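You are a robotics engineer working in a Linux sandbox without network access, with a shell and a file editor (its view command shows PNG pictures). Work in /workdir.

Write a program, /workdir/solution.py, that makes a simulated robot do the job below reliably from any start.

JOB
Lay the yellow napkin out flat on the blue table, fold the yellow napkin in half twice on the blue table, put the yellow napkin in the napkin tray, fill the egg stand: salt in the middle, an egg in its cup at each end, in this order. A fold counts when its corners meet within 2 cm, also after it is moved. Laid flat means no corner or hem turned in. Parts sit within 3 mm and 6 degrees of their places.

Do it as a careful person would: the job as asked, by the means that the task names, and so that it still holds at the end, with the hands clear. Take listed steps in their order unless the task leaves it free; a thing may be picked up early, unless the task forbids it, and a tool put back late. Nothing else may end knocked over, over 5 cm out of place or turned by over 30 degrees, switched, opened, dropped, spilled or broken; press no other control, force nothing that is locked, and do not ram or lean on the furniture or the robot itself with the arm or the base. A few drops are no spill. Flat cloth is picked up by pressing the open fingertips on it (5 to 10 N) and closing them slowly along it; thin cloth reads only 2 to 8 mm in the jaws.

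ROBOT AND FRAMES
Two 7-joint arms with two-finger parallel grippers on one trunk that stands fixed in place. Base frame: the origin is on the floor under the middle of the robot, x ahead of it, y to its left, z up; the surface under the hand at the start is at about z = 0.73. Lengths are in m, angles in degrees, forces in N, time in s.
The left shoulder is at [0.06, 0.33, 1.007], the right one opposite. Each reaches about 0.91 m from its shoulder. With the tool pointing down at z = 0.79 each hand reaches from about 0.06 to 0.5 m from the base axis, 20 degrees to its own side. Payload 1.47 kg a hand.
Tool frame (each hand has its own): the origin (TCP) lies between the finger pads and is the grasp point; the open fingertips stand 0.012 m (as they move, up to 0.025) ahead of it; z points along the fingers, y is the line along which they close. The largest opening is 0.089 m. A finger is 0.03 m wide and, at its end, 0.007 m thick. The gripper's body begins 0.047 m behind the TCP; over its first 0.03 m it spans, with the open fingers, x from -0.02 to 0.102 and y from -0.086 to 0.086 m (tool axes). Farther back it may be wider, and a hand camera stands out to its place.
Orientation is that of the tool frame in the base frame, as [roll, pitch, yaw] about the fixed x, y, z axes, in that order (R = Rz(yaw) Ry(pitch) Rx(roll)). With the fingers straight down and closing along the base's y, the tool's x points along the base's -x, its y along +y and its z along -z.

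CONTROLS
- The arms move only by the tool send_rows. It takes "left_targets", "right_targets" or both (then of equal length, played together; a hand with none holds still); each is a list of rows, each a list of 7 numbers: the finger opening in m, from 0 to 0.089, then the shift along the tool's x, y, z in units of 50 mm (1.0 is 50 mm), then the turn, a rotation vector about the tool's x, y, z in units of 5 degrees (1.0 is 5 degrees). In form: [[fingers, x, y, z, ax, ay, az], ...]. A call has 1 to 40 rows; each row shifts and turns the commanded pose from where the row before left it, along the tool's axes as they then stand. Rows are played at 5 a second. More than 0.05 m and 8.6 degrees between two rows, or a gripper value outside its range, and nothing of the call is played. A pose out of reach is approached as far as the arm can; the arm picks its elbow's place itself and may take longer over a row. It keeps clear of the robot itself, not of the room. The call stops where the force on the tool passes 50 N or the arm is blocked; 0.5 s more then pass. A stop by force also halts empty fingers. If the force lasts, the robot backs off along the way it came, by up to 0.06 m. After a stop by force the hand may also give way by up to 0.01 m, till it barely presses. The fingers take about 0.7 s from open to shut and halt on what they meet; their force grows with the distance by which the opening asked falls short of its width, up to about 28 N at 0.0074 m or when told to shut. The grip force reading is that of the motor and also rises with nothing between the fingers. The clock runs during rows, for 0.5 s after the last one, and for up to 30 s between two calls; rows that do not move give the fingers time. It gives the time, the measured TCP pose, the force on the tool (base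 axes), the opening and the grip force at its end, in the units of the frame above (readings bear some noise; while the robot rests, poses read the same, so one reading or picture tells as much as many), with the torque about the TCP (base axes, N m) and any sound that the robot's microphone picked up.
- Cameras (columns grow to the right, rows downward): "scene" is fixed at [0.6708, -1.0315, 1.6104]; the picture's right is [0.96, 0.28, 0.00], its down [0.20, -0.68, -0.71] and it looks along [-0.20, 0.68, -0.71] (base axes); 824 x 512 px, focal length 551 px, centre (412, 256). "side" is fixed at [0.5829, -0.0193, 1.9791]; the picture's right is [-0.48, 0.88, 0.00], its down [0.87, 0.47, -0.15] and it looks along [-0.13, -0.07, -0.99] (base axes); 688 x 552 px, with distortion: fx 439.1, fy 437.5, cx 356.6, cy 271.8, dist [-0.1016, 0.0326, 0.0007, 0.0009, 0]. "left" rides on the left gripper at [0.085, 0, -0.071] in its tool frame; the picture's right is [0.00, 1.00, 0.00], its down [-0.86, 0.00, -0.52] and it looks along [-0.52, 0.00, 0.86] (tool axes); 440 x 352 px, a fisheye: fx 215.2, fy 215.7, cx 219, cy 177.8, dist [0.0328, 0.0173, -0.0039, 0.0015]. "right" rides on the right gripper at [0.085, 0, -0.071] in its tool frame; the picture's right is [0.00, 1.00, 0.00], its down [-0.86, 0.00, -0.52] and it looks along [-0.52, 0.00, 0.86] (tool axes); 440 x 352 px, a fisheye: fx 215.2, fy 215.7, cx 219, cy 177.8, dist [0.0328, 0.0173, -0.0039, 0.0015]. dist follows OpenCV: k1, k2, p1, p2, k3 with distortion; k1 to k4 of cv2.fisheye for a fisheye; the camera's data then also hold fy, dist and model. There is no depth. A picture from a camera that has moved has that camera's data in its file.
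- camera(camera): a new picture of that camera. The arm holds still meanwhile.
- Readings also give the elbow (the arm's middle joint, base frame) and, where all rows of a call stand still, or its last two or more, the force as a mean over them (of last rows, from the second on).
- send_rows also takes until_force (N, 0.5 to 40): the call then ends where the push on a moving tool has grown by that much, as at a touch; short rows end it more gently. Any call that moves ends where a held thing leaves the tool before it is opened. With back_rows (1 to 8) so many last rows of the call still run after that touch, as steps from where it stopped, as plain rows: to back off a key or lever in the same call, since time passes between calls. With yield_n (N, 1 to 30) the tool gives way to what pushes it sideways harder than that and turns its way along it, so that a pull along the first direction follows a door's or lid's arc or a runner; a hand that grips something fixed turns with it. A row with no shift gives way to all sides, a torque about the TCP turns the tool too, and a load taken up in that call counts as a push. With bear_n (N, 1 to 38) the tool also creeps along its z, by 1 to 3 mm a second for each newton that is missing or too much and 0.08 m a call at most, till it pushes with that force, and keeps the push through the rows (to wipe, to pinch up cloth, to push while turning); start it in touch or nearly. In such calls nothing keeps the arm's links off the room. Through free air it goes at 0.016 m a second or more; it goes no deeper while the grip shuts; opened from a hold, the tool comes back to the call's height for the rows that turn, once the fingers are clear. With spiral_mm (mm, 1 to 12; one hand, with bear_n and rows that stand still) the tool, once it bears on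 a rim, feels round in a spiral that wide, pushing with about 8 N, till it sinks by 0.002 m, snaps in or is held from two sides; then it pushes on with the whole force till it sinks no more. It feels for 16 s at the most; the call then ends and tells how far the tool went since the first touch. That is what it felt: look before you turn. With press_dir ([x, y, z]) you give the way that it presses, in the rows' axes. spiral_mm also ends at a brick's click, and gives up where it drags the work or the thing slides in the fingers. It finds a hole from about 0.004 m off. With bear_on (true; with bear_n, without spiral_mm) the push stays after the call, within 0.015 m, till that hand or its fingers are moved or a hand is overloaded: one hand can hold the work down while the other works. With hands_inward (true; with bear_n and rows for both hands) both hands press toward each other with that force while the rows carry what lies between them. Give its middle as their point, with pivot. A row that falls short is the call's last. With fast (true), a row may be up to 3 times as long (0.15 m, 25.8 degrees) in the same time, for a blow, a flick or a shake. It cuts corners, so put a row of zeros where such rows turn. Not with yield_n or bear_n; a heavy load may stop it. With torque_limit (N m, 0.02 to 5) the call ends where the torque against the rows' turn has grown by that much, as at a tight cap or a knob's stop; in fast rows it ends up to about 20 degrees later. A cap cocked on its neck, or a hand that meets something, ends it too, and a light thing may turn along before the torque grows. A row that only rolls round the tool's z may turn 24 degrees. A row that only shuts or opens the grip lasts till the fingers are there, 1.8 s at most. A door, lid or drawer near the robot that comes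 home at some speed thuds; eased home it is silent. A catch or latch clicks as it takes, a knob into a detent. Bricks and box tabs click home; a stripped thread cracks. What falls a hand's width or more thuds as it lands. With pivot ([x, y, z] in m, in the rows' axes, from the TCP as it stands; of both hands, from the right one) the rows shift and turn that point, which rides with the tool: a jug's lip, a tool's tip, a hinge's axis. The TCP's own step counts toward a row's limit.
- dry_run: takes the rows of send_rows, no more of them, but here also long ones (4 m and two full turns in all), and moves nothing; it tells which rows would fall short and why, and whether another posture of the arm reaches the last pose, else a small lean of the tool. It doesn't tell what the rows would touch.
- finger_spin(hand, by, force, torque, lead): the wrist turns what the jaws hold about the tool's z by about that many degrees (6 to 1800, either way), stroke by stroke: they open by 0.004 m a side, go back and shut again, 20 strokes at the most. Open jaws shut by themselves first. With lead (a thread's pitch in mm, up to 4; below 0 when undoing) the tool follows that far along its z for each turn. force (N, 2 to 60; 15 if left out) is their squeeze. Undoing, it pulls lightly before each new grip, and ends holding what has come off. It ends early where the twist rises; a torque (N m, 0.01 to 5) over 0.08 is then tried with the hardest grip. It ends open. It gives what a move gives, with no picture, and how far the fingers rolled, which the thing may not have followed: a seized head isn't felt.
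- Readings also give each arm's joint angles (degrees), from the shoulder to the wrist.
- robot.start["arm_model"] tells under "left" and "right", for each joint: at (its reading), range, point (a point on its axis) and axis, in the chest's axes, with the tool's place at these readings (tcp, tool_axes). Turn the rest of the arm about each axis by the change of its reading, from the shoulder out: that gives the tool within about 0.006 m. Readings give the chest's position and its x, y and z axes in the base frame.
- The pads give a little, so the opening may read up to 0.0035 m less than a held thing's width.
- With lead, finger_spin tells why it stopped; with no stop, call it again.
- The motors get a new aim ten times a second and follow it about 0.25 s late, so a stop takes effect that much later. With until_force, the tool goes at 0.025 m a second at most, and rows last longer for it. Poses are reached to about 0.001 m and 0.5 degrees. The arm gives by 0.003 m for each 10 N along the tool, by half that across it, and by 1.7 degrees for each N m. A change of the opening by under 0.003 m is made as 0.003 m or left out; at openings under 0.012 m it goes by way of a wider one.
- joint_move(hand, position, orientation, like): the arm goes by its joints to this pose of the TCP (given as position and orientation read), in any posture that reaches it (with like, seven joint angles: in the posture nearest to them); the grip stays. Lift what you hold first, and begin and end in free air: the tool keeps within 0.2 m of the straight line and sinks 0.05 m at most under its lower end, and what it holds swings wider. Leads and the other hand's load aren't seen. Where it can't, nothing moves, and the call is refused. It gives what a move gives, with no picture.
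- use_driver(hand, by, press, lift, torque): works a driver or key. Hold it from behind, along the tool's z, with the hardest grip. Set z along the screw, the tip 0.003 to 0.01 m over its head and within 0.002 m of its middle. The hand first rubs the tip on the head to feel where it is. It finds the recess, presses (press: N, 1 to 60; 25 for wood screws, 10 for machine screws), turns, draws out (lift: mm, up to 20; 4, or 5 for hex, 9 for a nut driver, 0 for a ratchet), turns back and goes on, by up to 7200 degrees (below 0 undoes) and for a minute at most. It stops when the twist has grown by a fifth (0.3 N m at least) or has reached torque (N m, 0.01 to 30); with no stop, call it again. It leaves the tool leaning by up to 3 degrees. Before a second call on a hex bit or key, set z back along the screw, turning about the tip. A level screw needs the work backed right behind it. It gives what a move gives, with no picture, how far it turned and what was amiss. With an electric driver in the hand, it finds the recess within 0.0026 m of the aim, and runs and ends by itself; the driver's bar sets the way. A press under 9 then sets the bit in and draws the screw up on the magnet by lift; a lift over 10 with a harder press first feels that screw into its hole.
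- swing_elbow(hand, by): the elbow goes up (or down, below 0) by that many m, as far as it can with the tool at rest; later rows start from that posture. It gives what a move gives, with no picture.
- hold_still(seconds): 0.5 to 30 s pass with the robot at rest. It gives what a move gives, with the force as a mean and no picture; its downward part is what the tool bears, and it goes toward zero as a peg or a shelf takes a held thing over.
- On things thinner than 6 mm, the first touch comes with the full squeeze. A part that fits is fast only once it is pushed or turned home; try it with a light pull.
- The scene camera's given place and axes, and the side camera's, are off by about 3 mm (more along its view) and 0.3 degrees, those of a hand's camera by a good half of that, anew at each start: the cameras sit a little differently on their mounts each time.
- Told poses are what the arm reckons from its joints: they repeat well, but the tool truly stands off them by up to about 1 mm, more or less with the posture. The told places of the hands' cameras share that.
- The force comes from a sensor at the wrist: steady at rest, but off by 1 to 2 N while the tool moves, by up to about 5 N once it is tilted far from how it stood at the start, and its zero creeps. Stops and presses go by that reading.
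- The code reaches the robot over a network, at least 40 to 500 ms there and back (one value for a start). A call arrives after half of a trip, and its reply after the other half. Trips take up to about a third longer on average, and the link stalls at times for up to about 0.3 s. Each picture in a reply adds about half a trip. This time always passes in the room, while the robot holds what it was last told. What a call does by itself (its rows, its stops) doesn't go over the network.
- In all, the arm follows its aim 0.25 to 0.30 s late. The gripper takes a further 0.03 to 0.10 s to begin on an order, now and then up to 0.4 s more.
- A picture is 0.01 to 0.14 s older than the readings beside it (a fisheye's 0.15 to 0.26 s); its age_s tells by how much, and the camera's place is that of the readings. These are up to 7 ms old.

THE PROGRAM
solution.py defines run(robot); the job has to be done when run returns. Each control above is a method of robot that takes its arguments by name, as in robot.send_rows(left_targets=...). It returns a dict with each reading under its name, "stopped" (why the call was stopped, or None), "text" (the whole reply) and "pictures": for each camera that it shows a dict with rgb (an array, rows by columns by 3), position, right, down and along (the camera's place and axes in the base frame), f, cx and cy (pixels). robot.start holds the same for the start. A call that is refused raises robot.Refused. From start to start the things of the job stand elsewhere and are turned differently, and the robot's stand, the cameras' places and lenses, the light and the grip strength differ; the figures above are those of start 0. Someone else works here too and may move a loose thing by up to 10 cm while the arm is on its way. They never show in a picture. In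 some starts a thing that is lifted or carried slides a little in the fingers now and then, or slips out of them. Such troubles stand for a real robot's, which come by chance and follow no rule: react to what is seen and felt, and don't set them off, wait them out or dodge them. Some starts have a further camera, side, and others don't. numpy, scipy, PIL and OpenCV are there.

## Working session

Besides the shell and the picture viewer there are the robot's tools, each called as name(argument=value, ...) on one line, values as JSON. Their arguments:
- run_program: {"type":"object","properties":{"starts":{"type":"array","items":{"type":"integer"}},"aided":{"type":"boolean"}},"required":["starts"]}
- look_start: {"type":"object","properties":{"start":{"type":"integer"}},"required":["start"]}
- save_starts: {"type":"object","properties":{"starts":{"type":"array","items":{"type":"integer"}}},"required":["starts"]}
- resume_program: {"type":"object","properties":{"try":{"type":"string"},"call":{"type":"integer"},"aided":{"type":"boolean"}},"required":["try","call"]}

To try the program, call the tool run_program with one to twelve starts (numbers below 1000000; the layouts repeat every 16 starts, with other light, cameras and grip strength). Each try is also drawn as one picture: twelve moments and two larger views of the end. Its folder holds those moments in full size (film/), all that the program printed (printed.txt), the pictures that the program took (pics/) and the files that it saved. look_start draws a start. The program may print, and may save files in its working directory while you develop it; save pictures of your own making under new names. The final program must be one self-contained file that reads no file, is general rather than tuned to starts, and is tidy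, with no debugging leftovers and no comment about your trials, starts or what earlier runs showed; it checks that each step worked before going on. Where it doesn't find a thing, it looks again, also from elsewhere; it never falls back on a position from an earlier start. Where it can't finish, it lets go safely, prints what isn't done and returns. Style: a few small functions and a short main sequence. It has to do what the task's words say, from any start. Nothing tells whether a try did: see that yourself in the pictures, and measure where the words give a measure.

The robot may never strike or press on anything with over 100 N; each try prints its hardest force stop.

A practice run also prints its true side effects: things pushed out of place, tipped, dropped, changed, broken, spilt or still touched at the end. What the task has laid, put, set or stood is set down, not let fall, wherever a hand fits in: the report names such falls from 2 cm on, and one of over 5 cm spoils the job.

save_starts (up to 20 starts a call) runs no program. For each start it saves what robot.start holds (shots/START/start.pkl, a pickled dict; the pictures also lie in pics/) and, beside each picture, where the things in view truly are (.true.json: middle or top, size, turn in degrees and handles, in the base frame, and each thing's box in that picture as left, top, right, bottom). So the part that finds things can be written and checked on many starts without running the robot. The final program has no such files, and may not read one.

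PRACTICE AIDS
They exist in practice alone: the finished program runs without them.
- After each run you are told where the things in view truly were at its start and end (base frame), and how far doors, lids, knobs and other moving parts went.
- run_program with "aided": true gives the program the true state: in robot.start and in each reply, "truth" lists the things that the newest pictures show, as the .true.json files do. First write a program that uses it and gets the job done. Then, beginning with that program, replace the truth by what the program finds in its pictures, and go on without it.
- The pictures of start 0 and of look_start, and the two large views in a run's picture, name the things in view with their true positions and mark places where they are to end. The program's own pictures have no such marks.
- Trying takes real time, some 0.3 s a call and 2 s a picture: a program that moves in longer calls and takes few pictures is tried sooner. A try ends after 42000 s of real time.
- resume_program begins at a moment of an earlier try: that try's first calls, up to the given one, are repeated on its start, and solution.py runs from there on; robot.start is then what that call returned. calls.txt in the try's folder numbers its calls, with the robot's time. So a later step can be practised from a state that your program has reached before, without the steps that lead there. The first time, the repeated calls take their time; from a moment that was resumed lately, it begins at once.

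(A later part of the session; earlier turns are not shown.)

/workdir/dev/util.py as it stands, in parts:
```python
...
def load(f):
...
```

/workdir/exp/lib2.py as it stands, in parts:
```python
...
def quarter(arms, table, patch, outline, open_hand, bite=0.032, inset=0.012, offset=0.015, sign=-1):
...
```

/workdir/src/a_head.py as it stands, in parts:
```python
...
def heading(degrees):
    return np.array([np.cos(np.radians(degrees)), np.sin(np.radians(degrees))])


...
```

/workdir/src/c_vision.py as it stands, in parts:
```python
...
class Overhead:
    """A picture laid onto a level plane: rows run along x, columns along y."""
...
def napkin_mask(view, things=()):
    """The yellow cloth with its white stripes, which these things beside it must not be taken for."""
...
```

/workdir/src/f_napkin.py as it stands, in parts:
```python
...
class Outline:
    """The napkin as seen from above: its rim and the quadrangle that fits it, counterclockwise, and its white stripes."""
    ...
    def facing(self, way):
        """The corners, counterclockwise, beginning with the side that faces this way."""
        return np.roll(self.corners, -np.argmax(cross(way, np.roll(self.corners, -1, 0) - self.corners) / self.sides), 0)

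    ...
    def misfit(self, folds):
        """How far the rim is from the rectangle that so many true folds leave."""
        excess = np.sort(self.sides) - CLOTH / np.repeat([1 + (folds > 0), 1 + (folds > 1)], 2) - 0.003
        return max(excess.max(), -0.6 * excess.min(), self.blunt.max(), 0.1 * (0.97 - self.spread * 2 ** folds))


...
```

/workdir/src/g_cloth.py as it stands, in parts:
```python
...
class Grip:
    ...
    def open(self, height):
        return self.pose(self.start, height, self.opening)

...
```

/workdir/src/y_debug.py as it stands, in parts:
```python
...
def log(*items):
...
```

View /workdir/v/m.jpg

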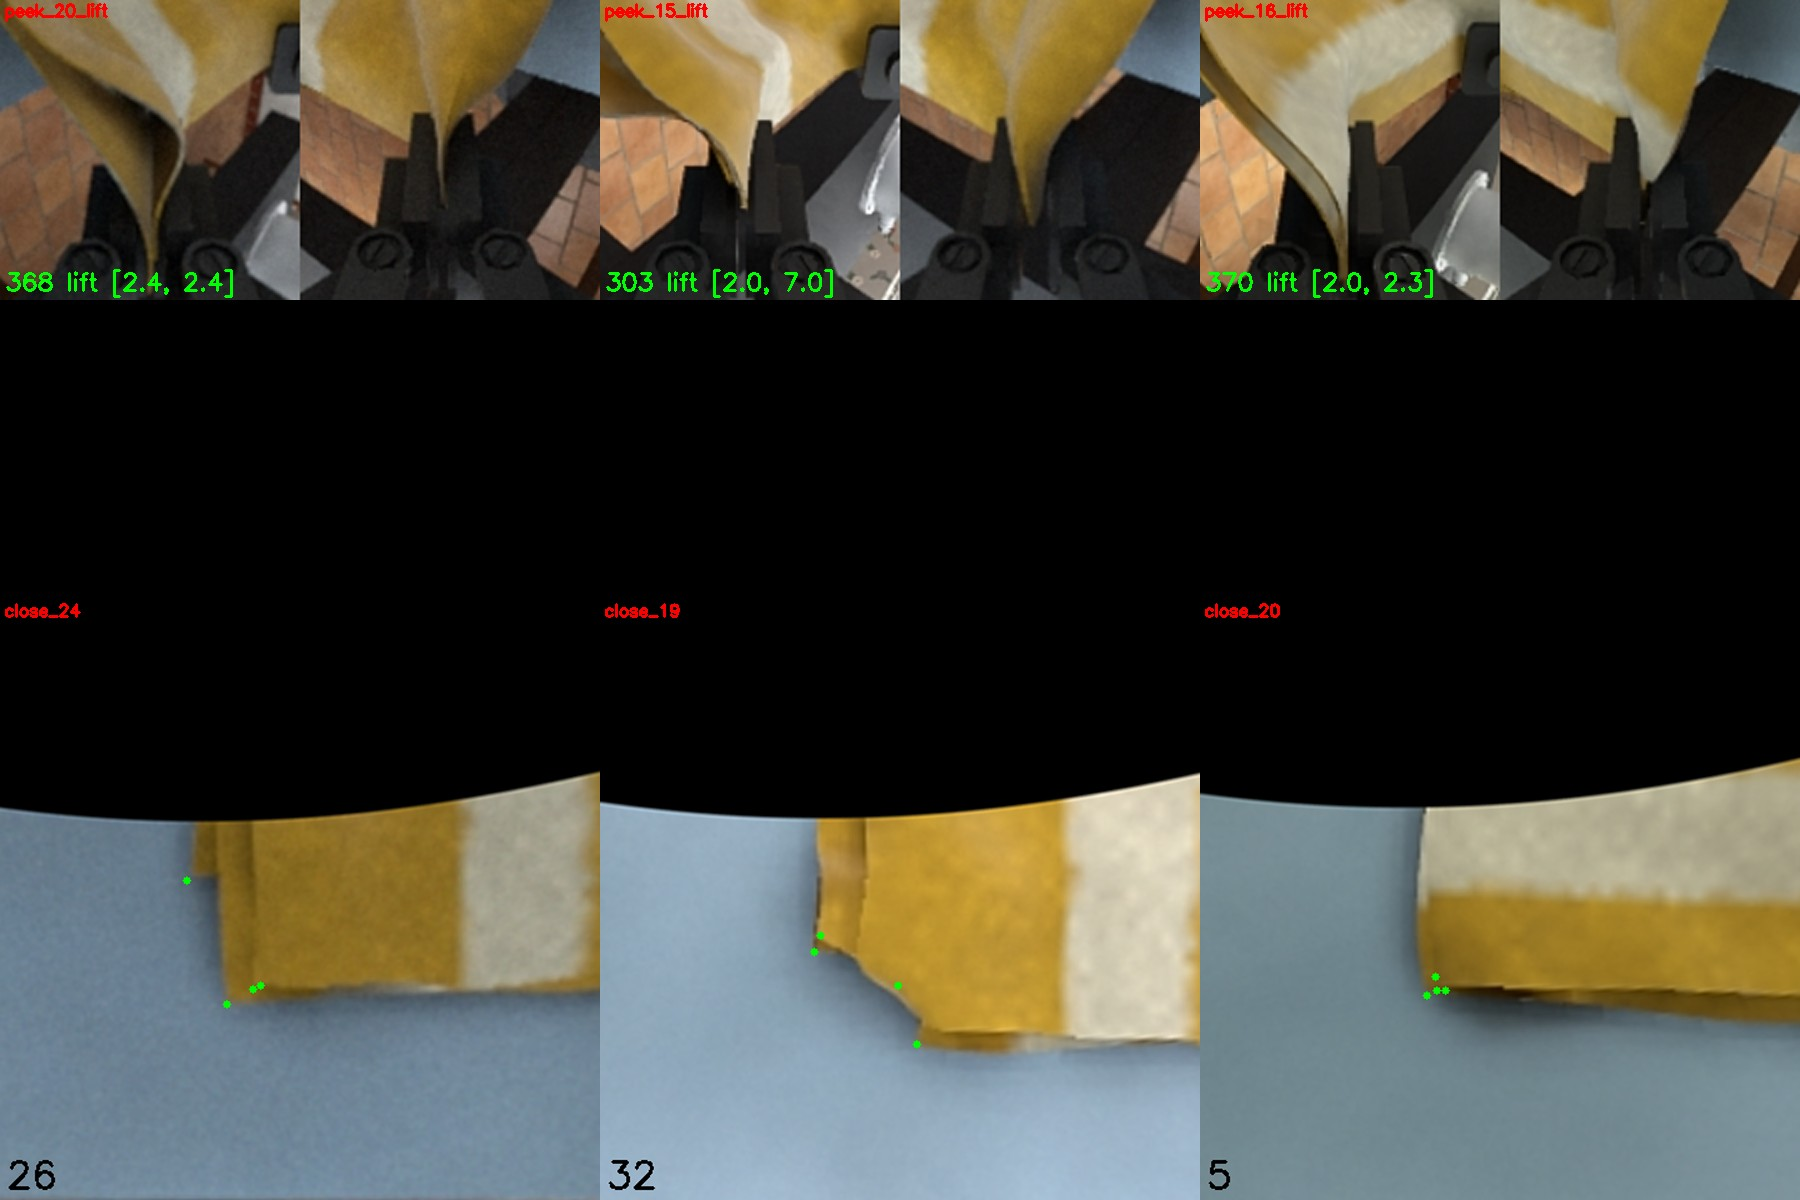

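```bash
cd /workdir && cat > dev/hung.py <<'E'
"""fold 2: where the free corners hang (relative to the table's edge) against the later gap between them"""
import sys,re,ast,numpy as np
def own(l): return np.array(ast.literal_eval(re.search(r'own=(\[\[.*?\]\])',l).group(1)))*1000
def unit(v): return v/np.linalg.norm(v)
for d in sys.argv[1:]:
    L=open(d+'/log.txt').read().split('\n')
    rel=[i for i,l in enumerate(L) if 'TRUTH released' in l]
    for r0,r1 in zip(rel,rel[1:]):
        seg=L[r0:r1+1]
        f=[l for l in seg if 'FOLD out' in l and 'left' in l]
        if not f: continue
        hung0=[l for l in L[:r0] if 'TRUTH hung' in l][-1]
        if 'lane' not in [l for l in L[:r0] if 'FOLD out' in l][-1]: continue
        H=own(hung0); R1=own(L[r0])
        held=np.argsort(-H[:,2])[:2]; low=np.argsort(-H[:,2])[2:]
        B,C=sorted(held,key=lambda k:-R1[k,1]); A,D=sorted(low,key=lambda k:-R1[k,1])
        front=float(re.search(r'\} \[([0-9.]+)',f[-1]).group(1))*1000+20
        get=lambda key: own([l for l in seg if 'TRUTH '+key in l][-1])
        b,s,h,k,e=get('before'),get('shut'),get('hung'),get('look'),own(L[r1])
        g=lambda P,i,j:np.array([-(P[i]-P[j])[1],(P[i]-P[j])[0],(P[i]-P[j])[2]])
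        F=lambda v:'%4.0f %4.0f %4.0f'%tuple(v)
        v=unit((R1[C]+R1[D]-R1[A]-R1[B])[:2])
        Lb=g(b,B,A)*(1,-1,1)
        w=re.search(r'\] \[([0-9.]+), ([0-9.]+)\]$',[l for l in seg if ' tips ' in l][-1]).groups()
        print(d[5:8],d.split('start')[1].rjust(3),'front %3.0f'%front,'| hung B x%4.0f z%3.0f  A x%4.0f z%3.0f  y%4.0f'%(h[B,0]-front,h[B,2]-730,h[A,0]-front,h[A,2]-730,h[B,1]-h[C,1]),
              '| R1 v %3.0f shut %3.0f look %3.0f'%(-(R1[C]-R1[D])[:2]@v,g(s,C,D)[1],g(k,C,D)[1]),'| L before',F(Lb),'| dL',F(g(k,B,A)-Lb),'| w',w[0][3:],w[1][3:])
E
python3 dev/hung.py runs/048_* runs/052_* runs/054_*
```

```text
048  80 front 268 | hung B x  -2 z  6  A x -18 z  8  y   4 | R1 v   9 shut   8 look   9 | L before    4   -0   13 | dL  -13    3  -27 | w 023 029
048  81 front 370 | hung B x -18 z 20  A x -40 z  3  y -13 | R1 v  -6 shut  -8 look  -3 | L before    4   13   14 | dL  -10    1  -24 | w 021 032
048  82 front 320 | hung B x   2 z  9  A x -22 z 12  y  -6 | R1 v   9 shut  13 look  11 | L before    1   -1    1 | dL    1   -2   -2 | w 019 027
048  83 front 320 | hung B x   4 z  3  A x -34 z  6  y  12 | R1 v  17 shut  14 look  12 | L before    2   -2    1 | dL  -10   16   -9 | w 023 02
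048  86 front 370 | hung B x  16 z 22  A x  18 z 24  y  22 | R1 v  -8 shut  11 look  11 | L before    1    6    1 | dL   -3   20    3 | w 027 02
048  89 front 320 | hung B x   2 z  8  A x -16 z 13  y -14 | R1 v  15 shut  13 look  13 | L before   -2   -3    4 | dL   -4    2   -7 | w 019 019
048  91 front 372 | hung B x   6 z  4  A x  -6 z 12  y -26 | R1 v  -1 shut   6 look  10 | L before   -9   -4    5 | dL   -2    0   -6 | w 029 02
048  95 front 368 | hung B x   4 z 19  A x -42 z 10  y   7 | R1 v   1 shut   1 look  -2 | L before  -12   18    9 | dL   -4  -11  -14 | w 024 028
052 100 front 418 | hung B x -24 z  5  A x -48 z 19  y -30 | R1 v  15 shut  21 look  18 | L before    4   -7    0 | dL   -5    6    0 | w 025 02
052 101 front 270 | hung B x -20 z 19  A x -38 z 25  y  -5 | R1 v   9 shut   5 look   7 | L before   -3  -10   -2 | dL   -3   13    8 | w 021 021
052 103 front 372 | hung B x -12 z 21  A x -28 z 19  y -11 | R1 v   2 shut   3 look   3 | L before   -4    3    8 | dL   -8    3   -9 | w 026 026
052 108 front 420 | hung B x  10 z 11  A x -28 z 22  y  -8 | R1 v  10 shut  14 look  13 | L before    2   -2    5 | dL   -8    2  -15 | w 019 084
052 109 front 370 | hung B x -20 z 15  A x -28 z 22  y -22 | R1 v   8 shut   7 look   7 | L before   12   -6    5 | dL  -15    2  -15 | w 02 024
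052 110 front 368 | hung B x -34 z 21  A x -40 z 23  y   2 | R1 v  12 shut  15 look  15 | L before    6   -6    2 | dL  -15    6   -6 | w 024 024
052 111 front 372 | hung B x -54 z 15  A x -62 z 20  y -30 | R1 v   3 shut  -2 look  -3 | L before    9   -4    1 | dL  -14    2   -9 | w 021 023
052  96 front 272 | hung B x   8 z 26  A x  -2 z 20  y   5 | R1 v   6 shut   2 look   2 | L before    6   13   -4 | dL    6   -9   11 | w 02 085
052  98 front 318 | hung B x  12 z 18  A x -44 z 19  y  22 | R1 v   3 shut   1 look   1 | L before    6    2    1 | dL  -11    5    0 | w 021 028
052  99 front 322 | hung B x -38 z 26  A x -54 z 37  y   4 | R1 v   1 shut   2 look   2 | L before    5   -6    1 | dL   -9    2   -3 | w 019 019
054 114 front 316 | hung B x -20 z 18  A x -54 z 25  y  11 | R1 v   4 shut   0 look   1 | L before    2   -4    4 | dL  -24    0  -27 | w 02 068
054 115 front 326 | hung B x   8 z 26  A x -20 z 21  y  -1 | R1 v  -2 shut  -3 look  -2 | L before    7    7    2 | dL   -8    5   -3 | w 02 023
054 115 front 326 | hung B x -22 z 19  A x -20 z 21  y -30 | R1 v  -3 shut   2 look   4 | L before    5   -8   -3 | dL  -17   13   11 | w 02 023
054 116 front 422 | hung B x  10 z 11  A x  -4 z 21  y  -7 | R1 v  -1 shut   9 look  11 | L before   -1   -0    0 | dL  -14   20    6 | w 019 024
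054 117 front 272 | hung B x -24 z  7  A x -44 z 20  y -20 | R1 v  -2 shut   8 look   6 | L before   -0   -9    6 | dL  -32   72  100 | w 02 024
054 118 front 374 | hung B x -12 z 31  A x -30 z 22  y   5 | R1 v  -1 shut   0 look   2 | L before    9   10   10 | dL   -7   -5  -13 | w 02 02
054 120 front 270 | hung B x   4 z 10  A x -36 z 16  y -24 | R1 v  -4 shut   6 look   8 | L before   -1   -0    1 | dL   -8    4    2 | w 02 024
054 120 front 270 | hung B x -28 z 20  A x -46 z 25  y  -4 | R1 v  10 shut  -1 look  -1 | L before   -0    2    7 | dL   -8   -1   -8 | w 02 024
054 121 front 320 | hung B x  44 z 17  A x -12 z  9  y  14 | R1 v  10 shut -11 look -11 | L before   -3   -7    2 | dL  -20   22    1 | w 02 066
054 122 front 374 | hung B x   0 z  1  A x -38 z  9  y -88 | R1 v -15 shut  -8 look   4 | L before   12    9    4 | dL  109   76  -12 | w 088 021
054 124 front 420 | hung B x -38 z 24  A x -36 z 22  y   0 | R1 v  -2 shut   0 look   1 | L before   -3    4    1 | dL   -7    1    1 | w 021 025
054 126 front 368 | hung B x  10 z  9  A x -12 z  5  y -19 | R1 v  -4 shut  -4 look  -4 | L before   -3    1   -1 | dL   -2    7    0 | w 019 019
054 127 front 372 | hung B x  14 z 16  A x  12 z 20  y -23 | R1 v  -1 shut   0 look   3 | L before    6    4    2 | dL   -9   -2   -2 | w 02 023
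```

```bash
cd /workdir && ls runs/0*/close_*.png | wc -l; python3 - <<'E'
import glob,cv2,numpy as np,re
T=[]
for f in sorted(glob.glob('runs/05[24]_*/close_*.png'))+sorted(glob.glob('runs/048_*/close_*.png')):
    im=cv2.imread(f); d=f.rsplit('/',1)[0]
    im=im[150:,:400] if im.shape[0]==480 else cv2.resize(im,(400,330))
    im=im.copy(); cv2.putText(im,f[5:8]+'_'+d.split('start')[1],(250,320),0,.7,(0,0,255),2); T.append(im)
while len(T)%6: T.append(np.zeros_like(T[0]))
M=np.vstack([np.hstack(T[i:i+6]) for i in range(0,len(T),6)])
cv2.imwrite('v/m.jpg',cv2.resize(M,None,fx=.8,fy=.8,interpolation=cv2.INTER_AREA),[1,90]); print(M.shape)
E
```

```text
48
(1650, 2400, 3)
```

View /workdir/v/m.jpg

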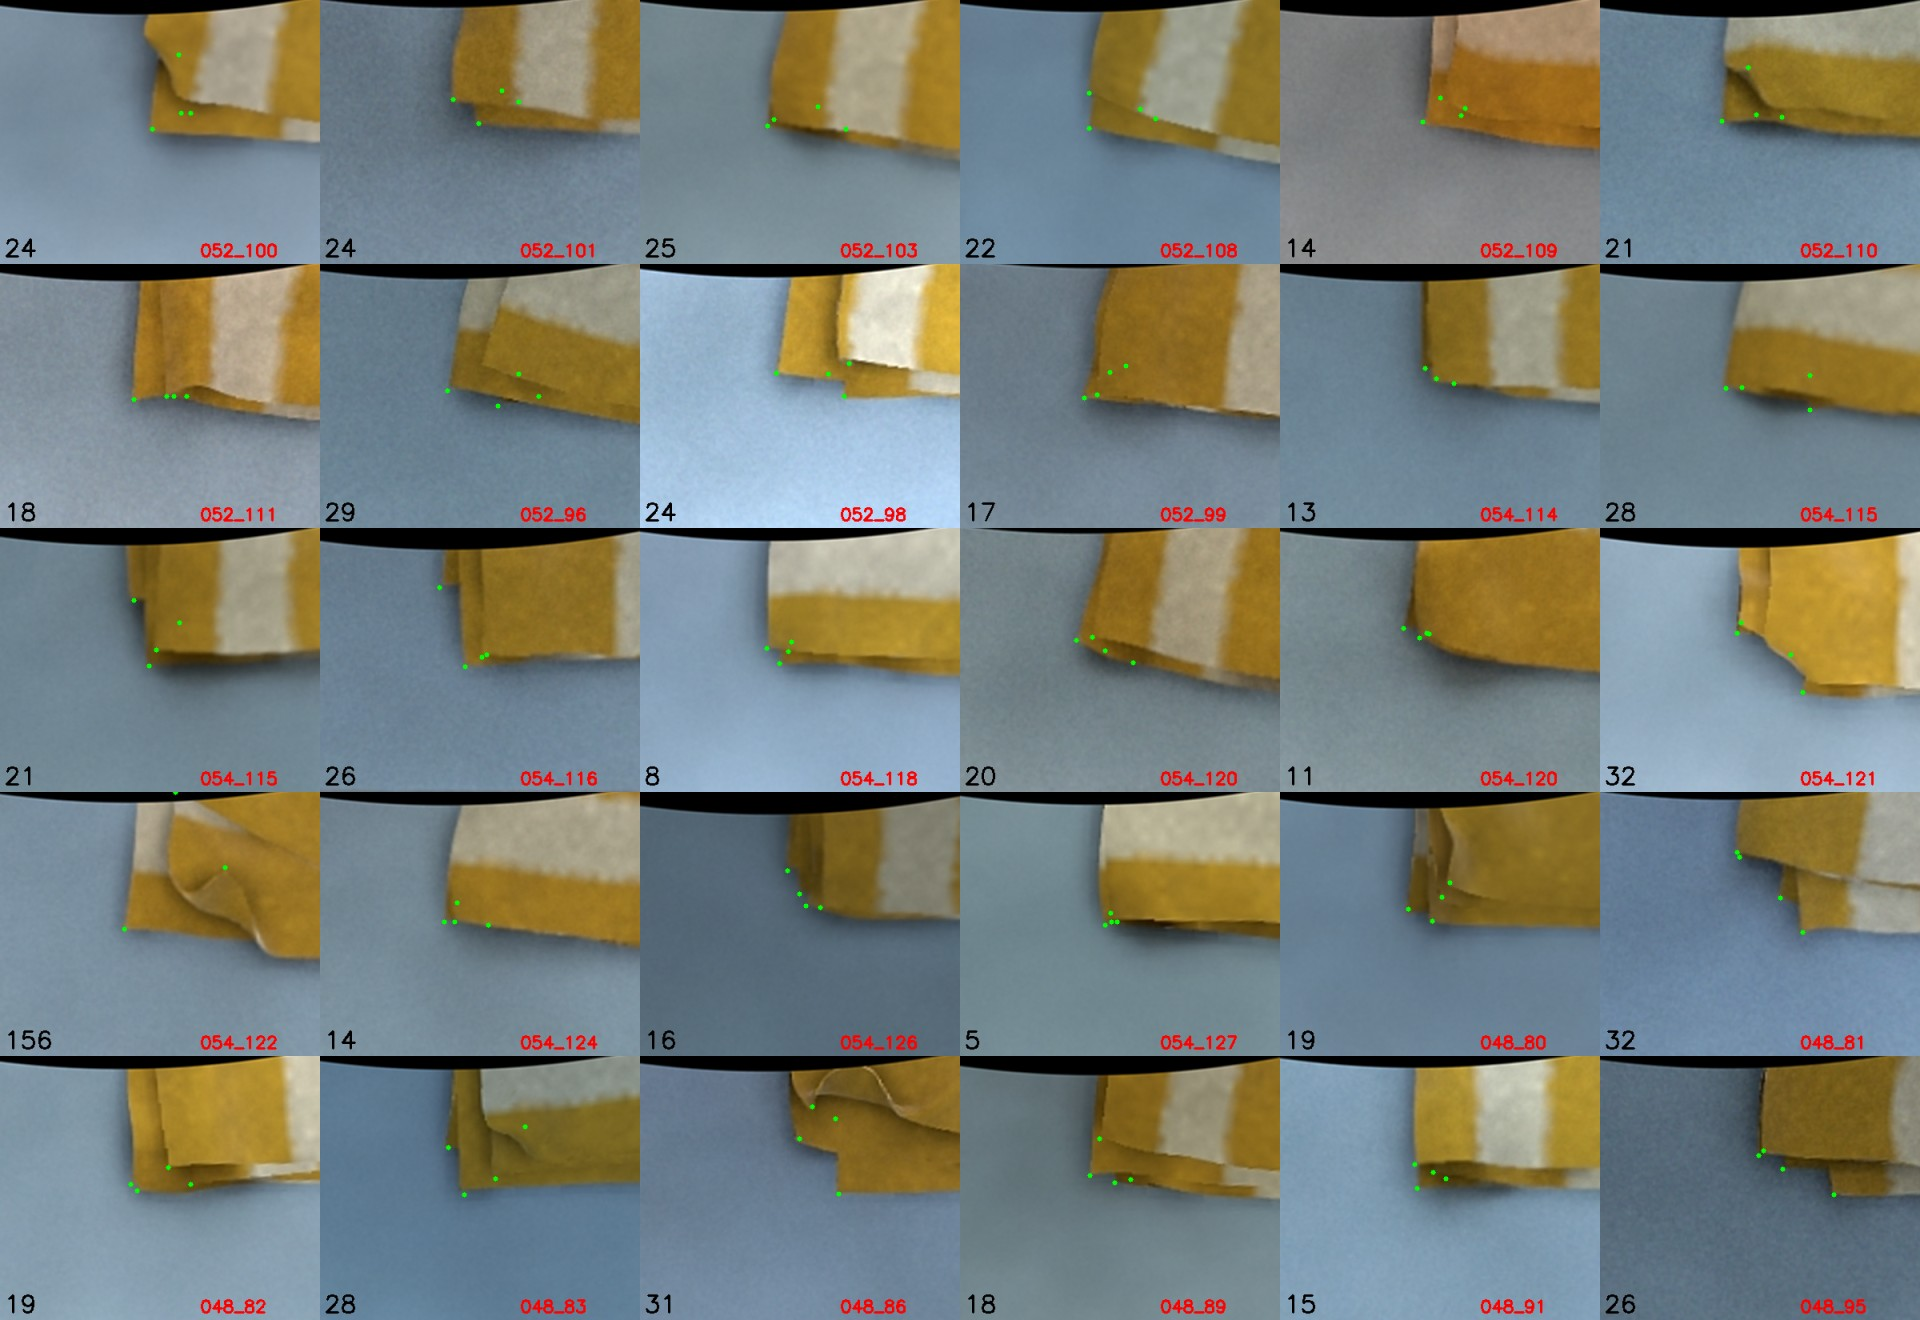

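```bash
cd /workdir && cat dev/t_quad.py | head -60; cat dev/util.py | head -60
```

```text
"""the quadrangle fit on saved napkin views against the logged one"""
import sys,re,ast,glob,time,json; sys.path[:0]=['/workdir','/workdir/dev']
from util import *; import solution as S
for d in sys.argv[1:]:
    L=open(d+'/log.txt').read().split('\n')
    V=[(l,L[i+1]) for i,l in enumerate(L) if ' view ' in l]
    pics=[load(f[:-4]+'png') for f in sorted(glob.glob(d+'/pics/*right.json'))]
    hue=S.table_hue(pics[0]); pics=[p for p in pics if abs(p['position'][2]-1.15)<0.004]
    done=set()
    for p in pics:
        p['hue']=hue; view=S.Overhead(p,p['position'][:2]+(0,0.113),0.32); mask=S.napkin_mask(view)
        if mask.sum()<3000: continue
        t=time.time(); o=S.Outline(view,mask); t=time.time()-t
        l,q=min(V,key=lambda v:abs(float(v[0].split()[3])-o.spread)+np.linalg.norm(np.array(ast.literal_eval(v[1].split('quad ')[1])).mean(0)-o.middle))
        if o.spread>.9 or o.misfit(1)<.03 or o.misfit(2)<.03: print(d[-3:],'%.2f'%o.spread,np.sort(np.round(o.sides*1000)),np.sort(np.round(o.blunt*1000)),'| old',*[sorted(round(x*k) for x in ast.literal_eval(m)) for m,k in zip(re.findall(r'\[[^\[]*?\]',l)[:2],(1000,1))],'%.2fs'%t)
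import json,cv2,numpy as np,glob,pickle
def load(f):
    d=json.load(open(f[:-4]+'.json'))
    d={k:(np.array(v) if isinstance(v,list) else v) for k,v in d.items()}
    d['rgb']=cv2.imread(f)[:,:,::-1].copy()
    if f.endswith(('left.png','right.png')):
        import os,sys; sys.path.insert(0,'/workdir'); import solution
        first=sorted(glob.glob(os.path.dirname(f)+'/*_'+f.split('_')[-1]))[:2][-1]
        d['hue']=solution.table_hue(dict(rgb=cv2.imread(first)[:,:,::-1]))
    return d
def truth(i):
    out={}
    for f in glob.glob(f'/workdir/shots/{i}/pics/*.true.json'):
        for o in json.load(open(f))['things']:
            out[(o['name'],tuple(o.get('centre',o.get('top'))))]=o
    return list(out.values())
def sheet(ims,cols,path):
    h=max(i.shape[0] for i in ims); w=max(i.shape[1] for i in ims)
    ims=[cv2.copyMakeBorder(i,0,h-i.shape[0]+2,0,w-i.shape[1]+2,0) for i in ims]
    while len(ims)%cols: ims.append(np.zeros_like(ims[0]))
    cv2.imwrite(path,np.vstack([np.hstack(ims[j:j+cols]) for j in range(0,len(ims),cols)])[:,:,::-1])
def project(pic,pts):
    v=np.asarray(pts,float)-pic['position']
    x,y,z=v@pic['right'],v@pic['down'],v@pic['along']
    r=np.maximum(np.hypot(x,y),1e-9)
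    k=pic.get('dist',[0]*5)
    if pic.get('model')=='fisheye':
        t=np.arctan2(r,z); s=t*np.polyval([k[3],k[2],k[1],k[0],1],t*t)/r
    else:
        z=np.maximum(z,1e-6); s=np.polyval([k[1],k[0],1],(r/z)**2)/z
    return np.stack([pic['cx']+pic['f']*s*x,pic['cy']+pic.get('fy',pic['f'])*s*y],-1)
def overhead(pic,x0,x1,y0,y1,z=.73,res=.001):
    X,Y=np.meshgrid(np.arange(x1,x0,-res),np.arange(y1,y0,-res),indexing='ij')
    uv=project(pic,np.stack([X,Y,np.full_like(X,z)],-1)).astype(np.float32)
    return cv2.remap(pic['rgb'],uv[...,0]-.5,uv[...,1]-.5,cv2.INTER_CUBIC)
def centre(i):
    T=truth(i)
    for o in T:
        if o['name']=='blue table': return o['top'][0],o['top'][1]
    o=[o for o in T if o['name']=='egg stand'][0]['centre']; return o[0]-.014,o[1]-.335
```

```bash
cd /workdir && cat src/c_vision.py; sed -n 1,110p src/d_things.py
```

```text
# ---------------------------------------------------------------- pictures

def project(pic, points):
    """Pixel (column, row) of base-frame points in a hand camera's fisheye picture."""
    v = np.asarray(points, float) - pic['position']
    x, y, z = v @ pic['right'], v @ pic['down'], v @ pic['along']
    r = np.maximum(np.hypot(x, y), 1e-9)
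    angle = np.arctan2(r, z)
    scale = angle * np.polyval([*pic['dist'][::-1], 1], angle ** 2) / r
    return np.stack([pic['cx'] + pic['f'] * scale * x, pic['cy'] + pic['fy'] * scale * y], -1) - 0.5


def log_colours(pic):
    r, g, b = np.log(cv2.GaussianBlur(pic['rgb'].astype(np.float32), (0, 0), 0.6) + 4).transpose(2, 0, 1)
    return np.dstack([r - g, g - b, g])


def table_hue(pic):
    """Redness and yellowness of the table, the bluest wide surface in a picture from well above it."""
    upper = log_colours(pic)[:210, 60:380].reshape(-1, 3)
    upper = upper[upper[:, 2] > np.log(55), :2]
    return np.median(upper[upper.sum(1) < np.percentile(upper.sum(1), 10) + 0.15], 0)


def tints(pic):
    """Per pixel, against the table's blue: redness, yellowness and brightness (log ratios)."""
    colours = log_colours(pic)
    upper = colours[:210, 60:380].reshape(-1, 3)
    off = np.abs(upper[:, :2] - pic['hue']).sum(1) + (upper[:, 2] < np.log(55))
    return colours - np.r_[pic['hue'], np.median(upper[off <= max(0.08, np.percentile(off, 3)), 2])].astype(np.float32)


class Overhead:
    """A picture laid onto a level plane: rows run along x, columns along y."""

    def __init__(self, pic, centre, half, z=TABLE, cell=0.001):
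        self.cell, self.origin, self.z, self.lens = cell, np.asarray(centre[:2]) - half, z, pic['position']
        self.pic = pic  # debug
        count = np.round(2 * np.broadcast_to(half, 2) / cell).astype(int)
        self.xy = self.origin + cell * np.moveaxis(np.indices(count), 0, -1)
        self.uv = project(pic, np.dstack([self.xy, np.full(count, z)])).astype(np.float32)
        self.red, self.yellow, self.light = cv2.remap(tints(pic), self.uv, None, cv2.INTER_LINEAR,
                                                      borderValue=(0, 0, -9)).transpose(2, 0, 1)

    def sample(self, image, xy):
        return ndimage.map_coordinates(image, np.moveaxis((xy - self.origin) / self.cell, -1, 0), order=1)

    def silhouette(self, points):
        """The polygon, counterclockwise, that a convex body covers in this view."""
        rays = points - self.lens
        flat = (self.lens + rays * (self.z - self.lens[2]) / rays[:, 2:])[:, :2]
        return flat[cv2.convexHull(flat.astype(np.float32), returnPoints=False)[:, 0]]

    def covered(self, polygon, margin=0.0):
        mask = np.zeros(self.red.shape, np.uint8)
        cv2.fillPoly(mask, [np.round((polygon - self.origin) / self.cell).astype(np.int32)[:, ::-1]], 1)
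        return morph(mask, cv2.MORPH_DILATE, round(margin / self.cell))


def disc(radius):
    return cv2.getStructuringElement(cv2.MORPH_ELLIPSE, (2 * radius + 1,) * 2)


def morph(mask, operation, radius):
    return cv2.morphologyEx(mask.astype(np.uint8), operation, disc(radius)) > 0


def napkin_mask(view, things=()):
    """The yellow cloth with its white stripes, which these things beside it must not be taken for."""
    yellow = morph((view.yellow > 0.42) & (view.yellow > 1.6 * view.red) & (view.light > -1.2), cv2.MORPH_OPEN, 2)
    wood = morph((view.red > 0.33) & (view.yellow < 1.35 * view.red), cv2.MORPH_OPEN, 4)
    pale = (view.red + view.yellow > 0.25) & (view.light > -0.7) & ~morph(wood, cv2.MORPH_DILATE, 3)
    for thing in things:
        pale &= ~view.covered(view.silhouette(thing.body()), 0.005) | (thing.kind == 'tray')
    rim = view.red + view.yellow > 0.45 * cv2.dilate(view.red + view.yellow, disc(3))
    mask = morph(yellow | (pale & rim & morph(yellow, cv2.MORPH_DILATE, 16)), cv2.MORPH_CLOSE, 2)
    labels, count = ndimage.label(morph(mask, cv2.MORPH_OPEN, 1))
    if count == 0:
        return mask
    return ndimage.binary_fill_holes(labels == 1 + np.argmax(ndimage.sum(yellow, labels, range(1, count + 1))))


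def trace(view, mask):
    """The mask's outline in the base frame, counterclockwise, a point every millimetre."""
    ring = max(cv2.findContours(mask.astype(np.uint8), cv2.RETR_EXTERNAL, cv2.CHAIN_APPROX_NONE)[0], key=len)
    ring = ndimage.gaussian_filter1d(view.origin + view.cell * ring[:, 0, ::-1], 1.2, axis=0, mode='wrap')
    ring = ring if cv2.contourArea(ring.astype(np.float32), True) > 0 else ring[::-1]
    return resample(ring)


def resample(polygon, count=None):
    """Evenly spaced points round a polygon: so many, or one every millimetre."""
    closed = np.r_[polygon, polygon[:1]]
    way = np.r_[0, np.cumsum(np.linalg.norm(np.diff(closed, axis=0), axis=1))]
    stops = np.linspace(0, way[-1], count or max(3, round(way[-1] / 0.001)), endpoint=False)
    return np.stack([np.interp(stops, way, closed[:, k]) for k in (0, 1)], 1)


def cross(a, b):
    return a[..., 0] * b[..., 1] - a[..., 1] * b[..., 0]

# ---------------------------------------------------------------- finding the rigid things

BLOCKS = {'tray': (0.245, 0.245, 0.028), 'stand': (0.192, 0.068, 0.02), 'holder': (0.128, 0.056, 0.02)}
PROFILES = {                                              # (radius, height) from the foot up
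    'cup': [(0.018, 0), (0.018, 0.008), (0.009, 0.014), (0.009, 0.019), (0.019, 0.026), (0.0235, 0.035), (0.025, 0.047)],
    'salt': [(0.014, 0), (0.0155, 0.002), (0.0155, 0.048), (0.011, 0.052), (0.011, 0.061)],
    'egg': [(0.021 * np.sin(t) * (1 + 0.1 * np.cos(t)), 0.028 * (1 - np.cos(t))) for t in np.linspace(0, np.pi, 21)]}
RADIUS = {'cup': 0.025, 'egg': 0.021, 'salt': 0.0155}
WIDEST = {'cup': 0.047, 'egg': 0.028, 'salt': 0.049}      # height of the outline that is seen from above
WAIST = {'cup': 0.045, 'egg': 0.025, 'salt': 0.038}       # where the pads take a thing
LYING_TILT = {'cup': 80, 'egg': 92, 'salt': 90}
SEATS = {('holder', 'egg'): TABLE + 0.004, ('stand', 'salt'): TABLE + 0.0105,
         ('stand', 'cup'): TABLE + 0.0105, ('stand', 'egg'): TABLE + 0.035}
CIRCLE = np.array([heading(a) for a in range(0, 360, 4)])


def box(centre, size, yaw):
    a, b = heading(yaw) * size[0] / 2, heading(yaw + 90) * size[1] / 2
    return np.asarray(centre[:2]) + np.array([a + b, b - a, -a - b, a - b])


BODIES = {**{kind: np.array([at(r * way, z) for r, z in rings for way in CIRCLE[::3]]) for kind, rings in PROFILES.items()},
          **{kind: np.array([at(p, z) for p in box((0, 0), size, 0) for z in (0, size[2])]) for kind, size in BLOCKS.items()}}


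def height(kind):
    return BODIES[kind][:, 2].max()


class Thing:
    """A thing's kind and the place of its waist. A lying thing's yaw is the way in which its top lies."""

    def __init__(self, kind, xy, yaw=0.0, foot=TABLE, lying=False):
        self.kind, self.xy, self.yaw, self.foot, self.lying = kind, np.array(xy, float), yaw, foot, lying

    def axes(self):
        return turn(UP, self.yaw) @ turn((0, 1, 0), LYING_TILT[self.kind] if self.lying else 0)

    def waist(self):
        return at(self.xy, self.foot + (RADIUS[self.kind] if self.lying else WAIST.get(self.kind, 0)))

    def body(self):
        return (BODIES[self.kind] - UP * WAIST.get(self.kind, 0)) @ self.axes().T + self.waist()

    def top(self):
        return self.foot + (2 * RADIUS[self.kind] if self.lying else height(self.kind))

    def gap(self, points):
        """Distance of points on the table from this thing."""
        if self.kind in BLOCKS:
            return gap(box(self.xy, BLOCKS[self.kind], self.yaw), points)
        if self.lying:
            middle = self.xy + heading(self.yaw) * (height(self.kind) / 2 - WAIST[self.kind])
            return gap(box(middle, (height(self.kind), 2 * RADIUS[self.kind]), self.yaw), points)
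        return np.linalg.norm(points - self.xy, axis=-1) - RADIUS[self.kind]


def gap(polygon, points):
    """Distance of points from a convex counterclockwise polygon; below 0 inside it."""
    edges = np.roll(polygon, -1, 0) - polygon
    offsets = np.asarray(points)[..., None, :] - polygon
    share = np.clip((offsets * edges).sum(-1) / (edges ** 2).sum(-1), 0, 1)
    distance = np.linalg.norm(offsets - share[..., None] * edges, axis=-1).min(-1)
    return np.where((cross(edges, offsets) > 0).all(-1), -distance, distance)


def ramp(value, low, high):
    return np.clip((value - low) / (high - low), 0, 1)


def likeness(view, kind):
    """How much each place in the view has this kind's colour, from 0 to 1."""
    red, yellow, light = view.red, view.yellow, view.light
    brown = ramp(red, 0.1, 0.35) * ramp(yellow - 1.35 * red, 0.25, 0.05)
    pale = ramp(light, -0.55, -0.25) * ramp(red, 0.38, 0.28) * ramp(yellow, 0.45, 0.33)

    def with_gloss(blue):
        shine = cv2.morphologyEx(light, cv2.MORPH_TOPHAT, disc(5))
        return np.maximum(blue, ramp(shine, 0.15, 0.35) * ramp(red, 0.3, 0.2) * cv2.dilate(blue, disc(7)))
    return {'tray': lambda: brown * ramp(light, -1.6, -1.1) * ramp(yellow - red, -0.15, 0),
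            'stand': lambda: brown * ramp(light, -0.1, -0.45),
            'egg': lambda: ramp(red, 0.2, 0.36) * ramp(yellow - red, 0.22, 0.1) * ramp(light, -0.65, -0.35),
            'holder': lambda: ramp(yellow, 0.04, 0.17) * ramp(light, -1.1, -0.8) * ramp(yellow - red, 0.25, 0.15),
            'salt': lambda: pale * ramp(red + yellow, 0.05, 0.2),
            'cup': lambda: with_gloss(ramp(-yellow, 0.03, 0.2) * ramp(light, -2.2, -1.7) * ramp(light, 0.1, -0.2))}[kind]()


def spot(view, colour, kind, allowed):
    """How well a patch of this colour has the kind's size and shape at best, and the thing at that place in the view."""
    shrink = lambda image: cv2.resize(image.astype(np.float32), None, fx=0.25, fy=0.25, interpolation=cv2.INTER_AREA)
    xy, colour, allowed = shrink(view.xy), shrink(colour), shrink(allowed) > 0.5
    half = int(max(BLOCKS.get(kind, [0.05])) * 0.71 / (4 * view.cell)) + 4
    offsets = 4 * view.cell * (np.moveaxis(np.indices((2 * half + 1,) * 2), 0, -1) - half)
    choices = []
    for yaw in range(0, {'tray': 90, 'stand': 180, 'holder': 180}.get(kind, 1), 5):
        distance = Thing(kind, (0, 0), yaw).gap(offsets)
        inside, around = distance < 0, (distance > 0.006) & (distance < 0.016)
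        score = allowed * cv2.filter2D(colour, -1, inside / inside.sum() - 0.6 * around / around.sum(), borderType=cv2.BORDER_CONSTANT)
        choices.append((score.max(), Thing(kind, xy.reshape(-1, 2)[score.argmax()], yaw)))
    return best(choices)


def climb(merit, start, steps):
    """The highest merit near these values, and the values that give it."""
    count = len(start)
    result = optimize.minimize(lambda v: -merit(start + v * steps), np.zeros(count), method='Nelder-Mead', options=dict(
        initial_simplex=np.r_[np.zeros((1, count)), np.eye(count)] - 0.25, xatol=0.03, fatol=1e-3))
    return -result.fun, start + result.x * steps
```

```bash
cd /workdir && cat > dev/quarter_data.py <<'E'
"""overall and close pictures of the twice-folded napkin with the true corners -> v/quarter.pkl"""
import sys,re,ast,glob,json,pickle; sys.path[:0]=['/workdir','/workdir/dev']
from util import *; import solution as S
def own(l): return np.array(ast.literal_eval(re.search(r'own=(\[\[.*?\]\])',l).group(1)))
out=[]
for d in sys.argv[1:]:
    L=open(d+'/log.txt').read().split('\n')
    T=[own(l) for l in L if 'TRUTH close' in l]
    lens={h:[np.array(ast.literal_eval(re.search(r'\[.*?\]',l).group(0)))/1000 for l in L if k in l][:1] for h,k in (('left',' lens ['),('right',' lens right'))}
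    F=sorted(glob.glob(d+'/pics/*left.json')+glob.glob(d+'/pics/*right.json'))
    J=[json.load(open(f)) for f in F]
    idx=[i for i in range(1,len(F)) if F[i].endswith('left.json') and abs(J[i]['position'][2]-.881)<.003 and F[i-1].endswith('right.json') and abs(J[i-1]['position'][2]-1.15)<.004]
    if len(idx)!=len(T): print(d,len(idx),len(T))
    for i,t in zip(idx,T):
        a,b=load(F[i-1][:-4]+'png'),load(F[i][:-4]+'png')
        out.append(dict(name=d[5:8]+'_'+d.split('start')[1],over=a,close=b,own=t,lens=lens))
pickle.dump(out,open('v/quarter.pkl','wb')); print(len(out))
E
python3 dev/quarter_data.py runs/048_* runs/052_* runs/054_*
cat > dev/quarter_fit.py <<'E'
import sys,pickle; sys.path[:0]=['/workdir','/workdir/dev']
from util import *; import solution as S
from scipy import spatial
D=pickle.load(open('v/quarter.pkl','rb')); R=[]
for s in D:
    p=s['over']; c=s['own']; true=spatial.distance.pdist(c).max()*1000
    if true>60: continue
    view=S.Overhead(p,c[:,:2].mean(0)+(.08,-.08),0.2); o=S.Outline(view,S.napkin_mask(view))
    q=o.facing(-S.heading(0))   # near left, near right, far right, far left
    sides=np.linalg.norm(np.roll(q,-1,0)-q,axis=1)*1000   # near, right(crease 1), far(crease 2), left
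    blunt=spatial.distance.cdist(q,o.rim).min(1)*1000
    ang=[np.degrees(np.arccos(S.unit(q[(k+1)%4]-q[k])@S.unit(q[k-1]-q[k])))-90 for k in range(4)]
    diag=np.linalg.norm(q[0]-q[2])*1000,np.linalg.norm(q[1]-q[3])*1000
    ey,ex=S.unit(q[3]-q[2]+q[0]-q[1]),S.unit(q[3]+q[2]-q[0]-q[1])
    R.append((true,s['name'],np.ptp(c[:,:2]@ey)*1000,np.ptp(c[:,:2]@ex)*1000,np.ptp(c[:,2])*1000,sides,blunt,ang,diag,o.spread,o.misfit(2)*1000))
for r in sorted(R,key=lambda r:r[0]):
    print('%2.0f %-7s y%3.0f x%3.0f z%3.0f | N R F L %s | blunt %s | ang %s | diag %3.0f %3.0f | %.3f | %2.0f'%(*r[:5],' '.join('%3.0f'%v for v in r[5]),' '.join('%2.0f'%v for v in r[6]),' '.join('%3.0f'%v for v in r[7]),*r[8],*r[9:]))
E
python3 dev/quarter_fit.py
```

```text
30
 5 054_127 y  4 x  4 z  2 | N R F L 174 158 170 164 | blunt  4  9  2  4 | ang  -0  -2   4  -2 | diag 232 239 | 0.252 |  9
 8 054_118 y  8 x  7 z  2 | N R F L 173 159 169 160 | blunt  5 10  3  2 | ang  -0  -1   1  -0 | diag 233 235 | 0.250 | 10
11 054_120 y  8 x  3 z  8 | N R F L 168 168 170 168 | blunt  5  9  3  2 | ang  -0   1  -1   0 | diag 239 237 | 0.263 |  9
13 054_114 y  9 x  5 z 12 | N R F L 166 174 159 173 | blunt  2  9  2  0 | ang   1  -3   3  -1 | diag 234 241 | 0.261 |  9
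14 052_109 y 13 x  7 z  6 | N R F L 183 154 168 167 | blunt  6 12  1  3 | ang  -4  -1   6  -0 | diag 236 239 | 0.260 | 15
14 054_124 y 14 x  6 z  4 | N R F L 169 158 174 164 | blunt  1 12  1  6 | ang   3  -1   3  -5 | diag 229 241 | 0.251 | 12
15 048_91  y 10 x  7 z 12 | N R F L 171 170 170 170 | blunt  2  3 10  1 | ang   0  -1   1  -0 | diag 239 242 | 0.264 | 10
16 054_126 y 10 x 12 z  7 | N R F L 165 169 160 171 | blunt  9  3  2  0 | ang  -2   0   1   1 | diag 236 234 | 0.253 |  9
17 052_99  y 12 x 12 z  4 | N R F L 171 164 169 171 | blunt  0  7  3  2 | ang  -2   2   1  -0 | diag 240 237 | 0.262 |  7
18 048_89  y 13 x 13 z  9 | N R F L 174 169 169 173 | blunt  5  2 12  0 | ang  -3   2  -0   2 | diag 246 239 | 0.266 | 12
18 052_111 y 17 x  2 z  7 | N R F L 180 170 170 171 | blunt  3 14 11  2 | ang  -0  -3   4  -0 | diag 240 248 | 0.267 | 14
19 048_82  y 19 x  6 z  9 | N R F L 170 171 168 167 | blunt  1  5  3  1 | ang   0  -1  -0   1 | diag 239 239 | 0.262 |  5
19 048_80  y 12 x 11 z 13 | N R F L 169 170 172 172 | blunt  2  3  2  3 | ang  -0   1  -0  -1 | diag 242 241 | 0.269 |  4
20 054_120 y 19 x  6 z  5 | N R F L 173 172 170 172 | blunt  1 14 12  0 | ang   2  -3   3  -2 | diag 238 248 | 0.265 | 14
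21 052_110 y 19 x 15 z 13 | N R F L 180 154 176 168 | blunt  3 11  1  6 | ang   0  -2   7  -5 | diag 232 247 | 0.259 | 12
21 054_115 y 15 x 20 z  7 | N R F L 168 174 169 174 | blunt  7 18 10  1 | ang   0  -0   0  -0 | diag 242 243 | 0.258 | 18
22 052_108 y 22 x 11 z  4 | N R F L 182 174 174 173 | blunt  2 17 13  1 | ang   0  -3   3  -0 | diag 245 252 | 0.279 | 17
24 052_98  y 23 x 10 z  6 | N R F L 185 165 167 178 | blunt  6  5 12  3 | ang  -6  -0   4   2 | diag 247 243 | 0.272 | 17
24 052_101 y 21 x 10 z 12 | N R F L 182 175 168 170 | blunt  1 19 11  1 | ang  -1  -4   2   2 | diag 244 247 | 0.274 | 19
24 052_100 y 12 x 23 z  1 | N R F L 185 175 168 171 | blunt  8 20  9  0 | ang  -1  -4   3   2 | diag 245 249 | 0.274 | 20
25 052_103 y 25 x  7 z  1 | N R F L 182 179 169 171 | blunt  4 22 11  2 | ang  -1  -4   1   3 | diag 247 248 | 0.275 | 22
26 048_95  y 23 x 11 z 11 | N R F L 185 169 168 179 | blunt 11  2  4  2 | ang  -7   2   1   4 | diag 254 241 | 0.281 | 17
26 054_116 y 15 x 25 z  5 | N R F L 164 170 170 178 | blunt  4  9  4  4 | ang   1   1   1  -3 | diag 239 243 | 0.267 | 10
28 054_115 y 27 x 11 z  3 | N R F L 194 175 168 157 | blunt  4 20  5  2 | ang  -3  -6  -0   9 | diag 248 243 | 0.269 | 26
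28 048_83  y 24 x 20 z  4 | N R F L 174 168 169 166 | blunt  1  6  3  3 | ang  -1  -1   1   1 | diag 239 239 | 0.262 |  6
29 052_96  y 29 x 11 z  5 | N R F L 183 152 167 167 | blunt  3  8  3  2 | ang  -3  -3   8  -2 | diag 232 240 | 0.258 | 15
31 048_86  y 13 x 24 z 16 | N R F L 188 164 171 177 | blunt 17  4  5  2 | ang  -6   0   4   2 | diag 250 244 | 0.278 | 20
32 048_81  y 21 x 23 z  7 | N R F L 182 167 171 178 | blunt 20  3  6  0 | ang  -6   3   0   3 | diag 253 239 | 0.275 | 20
32 054_121 y 23 x 19 z 14 | N R F L 171 179 168 166 | blunt  5 17  3  2 | ang   4  -5   1  -0 | diag 236 248 | 0.268 | 17
```

```bash
cd /workdir && for d in runs/052_* runs/054_*; do c=$(grep -c WALLS $d/log.txt); [ $c -gt 0 ] && { echo -n "${d:5:3}_${d##*start} table $(grep 'TRUTH close' $d/log.txt | tail -1 | awk '{print $5}') stowed $(grep 'TRUTH stowed' $d/log.txt | tail -1 | awk '{print $5}') | "; grep WALLS $d/log.txt | head -3 | sed -E 's/^ *[0-9.]+ WALLS //; s/ top.*//; s/, /,/g' | tr '\n' '|'; echo; }; done
```

```text
052_100 table 24 stowed 24 | 24 [[45,47,5],[53,69,6],[51,51,4],[54,53,4]]|23 [[12,9,5],[22,30,6],[20,13,4],[23,14,4]]|23 [[5,0,5],[14,21,6],[11,3,4],[14,4,4]]|
052_101 table 24 stowed 19 | 19 [[42,43,7],[37,47,15],[46,50,6],[52,48,3]]|20 [[16,9,7],[11,13,14],[20,17,6],[27,15,3]]|20 [[10,4,7],[5,8,14],[14,12,6],[21,9,3]]|
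052_103 table 25 stowed 23 | 23 [[29,53,1],[33,54,2],[40,58,1],[52,51,1]]|24 [[5,16,1],[10,17,2],[16,21,1],[29,15,1]]|21 [[1,2,1],[3,4,2],[8,7,1],[21,2,1]]|
052_108 table 22 stowed 17 | 17 [[33,46,1],[33,55,3],[42,51,4],[49,49,2]]|17 [[3,14,1],[4,24,3],[12,19,3],[19,16,2]]|16 [[-1,5,1],[0,14,2],[7,10,3],[14,8,3]]|
052_109 table 14 stowed 12 | 12 [[55,54,2],[50,56,6],[47,47,1],[56,56,3]]|12 [[16,15,2],[11,17,6],[8,9,1],[18,17,3]]|8 [[7,3,2],[2,6,6],[0,2,1],[7,5,3]]|
052_110 table 21 stowed 20 | 20 [[49,51,1],[45,63,13],[39,48,1],[56,49,4]]|21 [[18,8,1],[14,21,13],[8,5,1],[25,6,4]]|21 [[8,1,3],[3,15,15],[1,0,1],[16,1,6]]|
052_111 table 18 stowed 14 | 14 [[26,54,7],[33,54,5],[34,55,1],[39,53,1]]|14 [[6,10,7],[14,11,5],[14,10,1],[19,10,1]]|14 [[0,10,6],[8,13,5],[8,12,1],[13,11,1]]|
052_96 table 29 stowed 25 | 25 [[44,47,1],[31,50,1],[54,59,5],[49,49,1]]|26 [[14,6,1],[2,8,1],[25,19,5],[21,8,1]]|20 [[8,0,1],[1,1,2],[18,9,10],[13,1,2]]|
052_98 table 24 stowed 22 | 22 [[41,49,10],[61,53,5],[51,49,2],[59,41,1]]|21 [[8,16,10],[28,19,5],[18,15,2],[25,8,1]]|21 [[16,23,10],[36,25,5],[25,22,2],[32,13,1]]|
052_99 table 17 stowed 15 | 15 [[39,52,3],[45,54,3],[34,46,11],[36,45,12]]|16 [[11,16,3],[17,18,3],[6,9,11],[8,9,12]]|12 [[3,4,7],[8,8,5],[1,0,10],[2,0,12]]|
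054_114 table 13 stowed 16 | 16 [[56,37,9],[56,37,10],[47,41,1],[62,37,4]]|16 [[10,0,10],[9,0,11],[0,2,1],[16,0,4]]|14 [[7,0,8],[9,0,10],[0,2,1],[15,0,2]]|
054_115 table 21 stowed 26 | 25 [[35,38,2],[40,38,8],[28,60,8],[45,47,1]]|24 [[6,0,3],[11,0,9],[0,21,12],[14,11,1]]|21 [[1,0,2],[7,0,8],[1,16,15],[8,7,1]]|
054_116 table 26 stowed 28 | 28 [[27,74,6],[40,53,1],[34,48,4],[39,48,6]]|25 [[0,22,12],[10,3,1],[5,1,4],[9,1,6]]|23 [[0,17,15],[8,2,0],[2,1,1],[5,1,2]]|
054_118 table 8 stowed 10 | 10 [[29,53,4],[32,52,6],[31,58,7],[28,59,1]]|14 [[2,10,8],[3,8,8],[1,11,9],[1,20,0]]|18 [[2,9,8],[2,6,8],[2,9,10],[2,22,1]]|
054_120 table 11 stowed 15 | 15 [[48,22,4],[44,27,5],[35,30,2],[48,23,6]]|18 [[21,1,6],[15,2,9],[5,1,1],[20,3,11]]|19 [[20,1,6],[15,2,10],[4,1,1],[20,1,11]]|
054_124 table 14 stowed 15 | 15 [[41,59,1],[42,54,2],[37,52,1],[52,53,2]]|8 [[2,10,1],[2,5,4],[0,4,1],[7,5,4]]|10 [[1,9,1],[1,4,4],[0,2,1],[5,3,8]]|
054_126 table 16 stowed 14 | 16 [[33,40,3],[28,45,7],[44,44,11],[40,36,6]]|12 [[3,2,11],[1,8,15],[11,7,19],[9,1,17]]|11 [[1,0,13],[1,6,17],[7,2,22],[10,2,18]]|
054_127 table 5 stowed 4 | 4 [[62,19,1],[62,17,4],[60,16,3],[63,17,1]]|12 [[12,1,1],[19,0,10],[12,0,1],[14,0,0]]|10 [[11,1,1],[15,0,10],[10,0,1],[13,1,0]]|
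```

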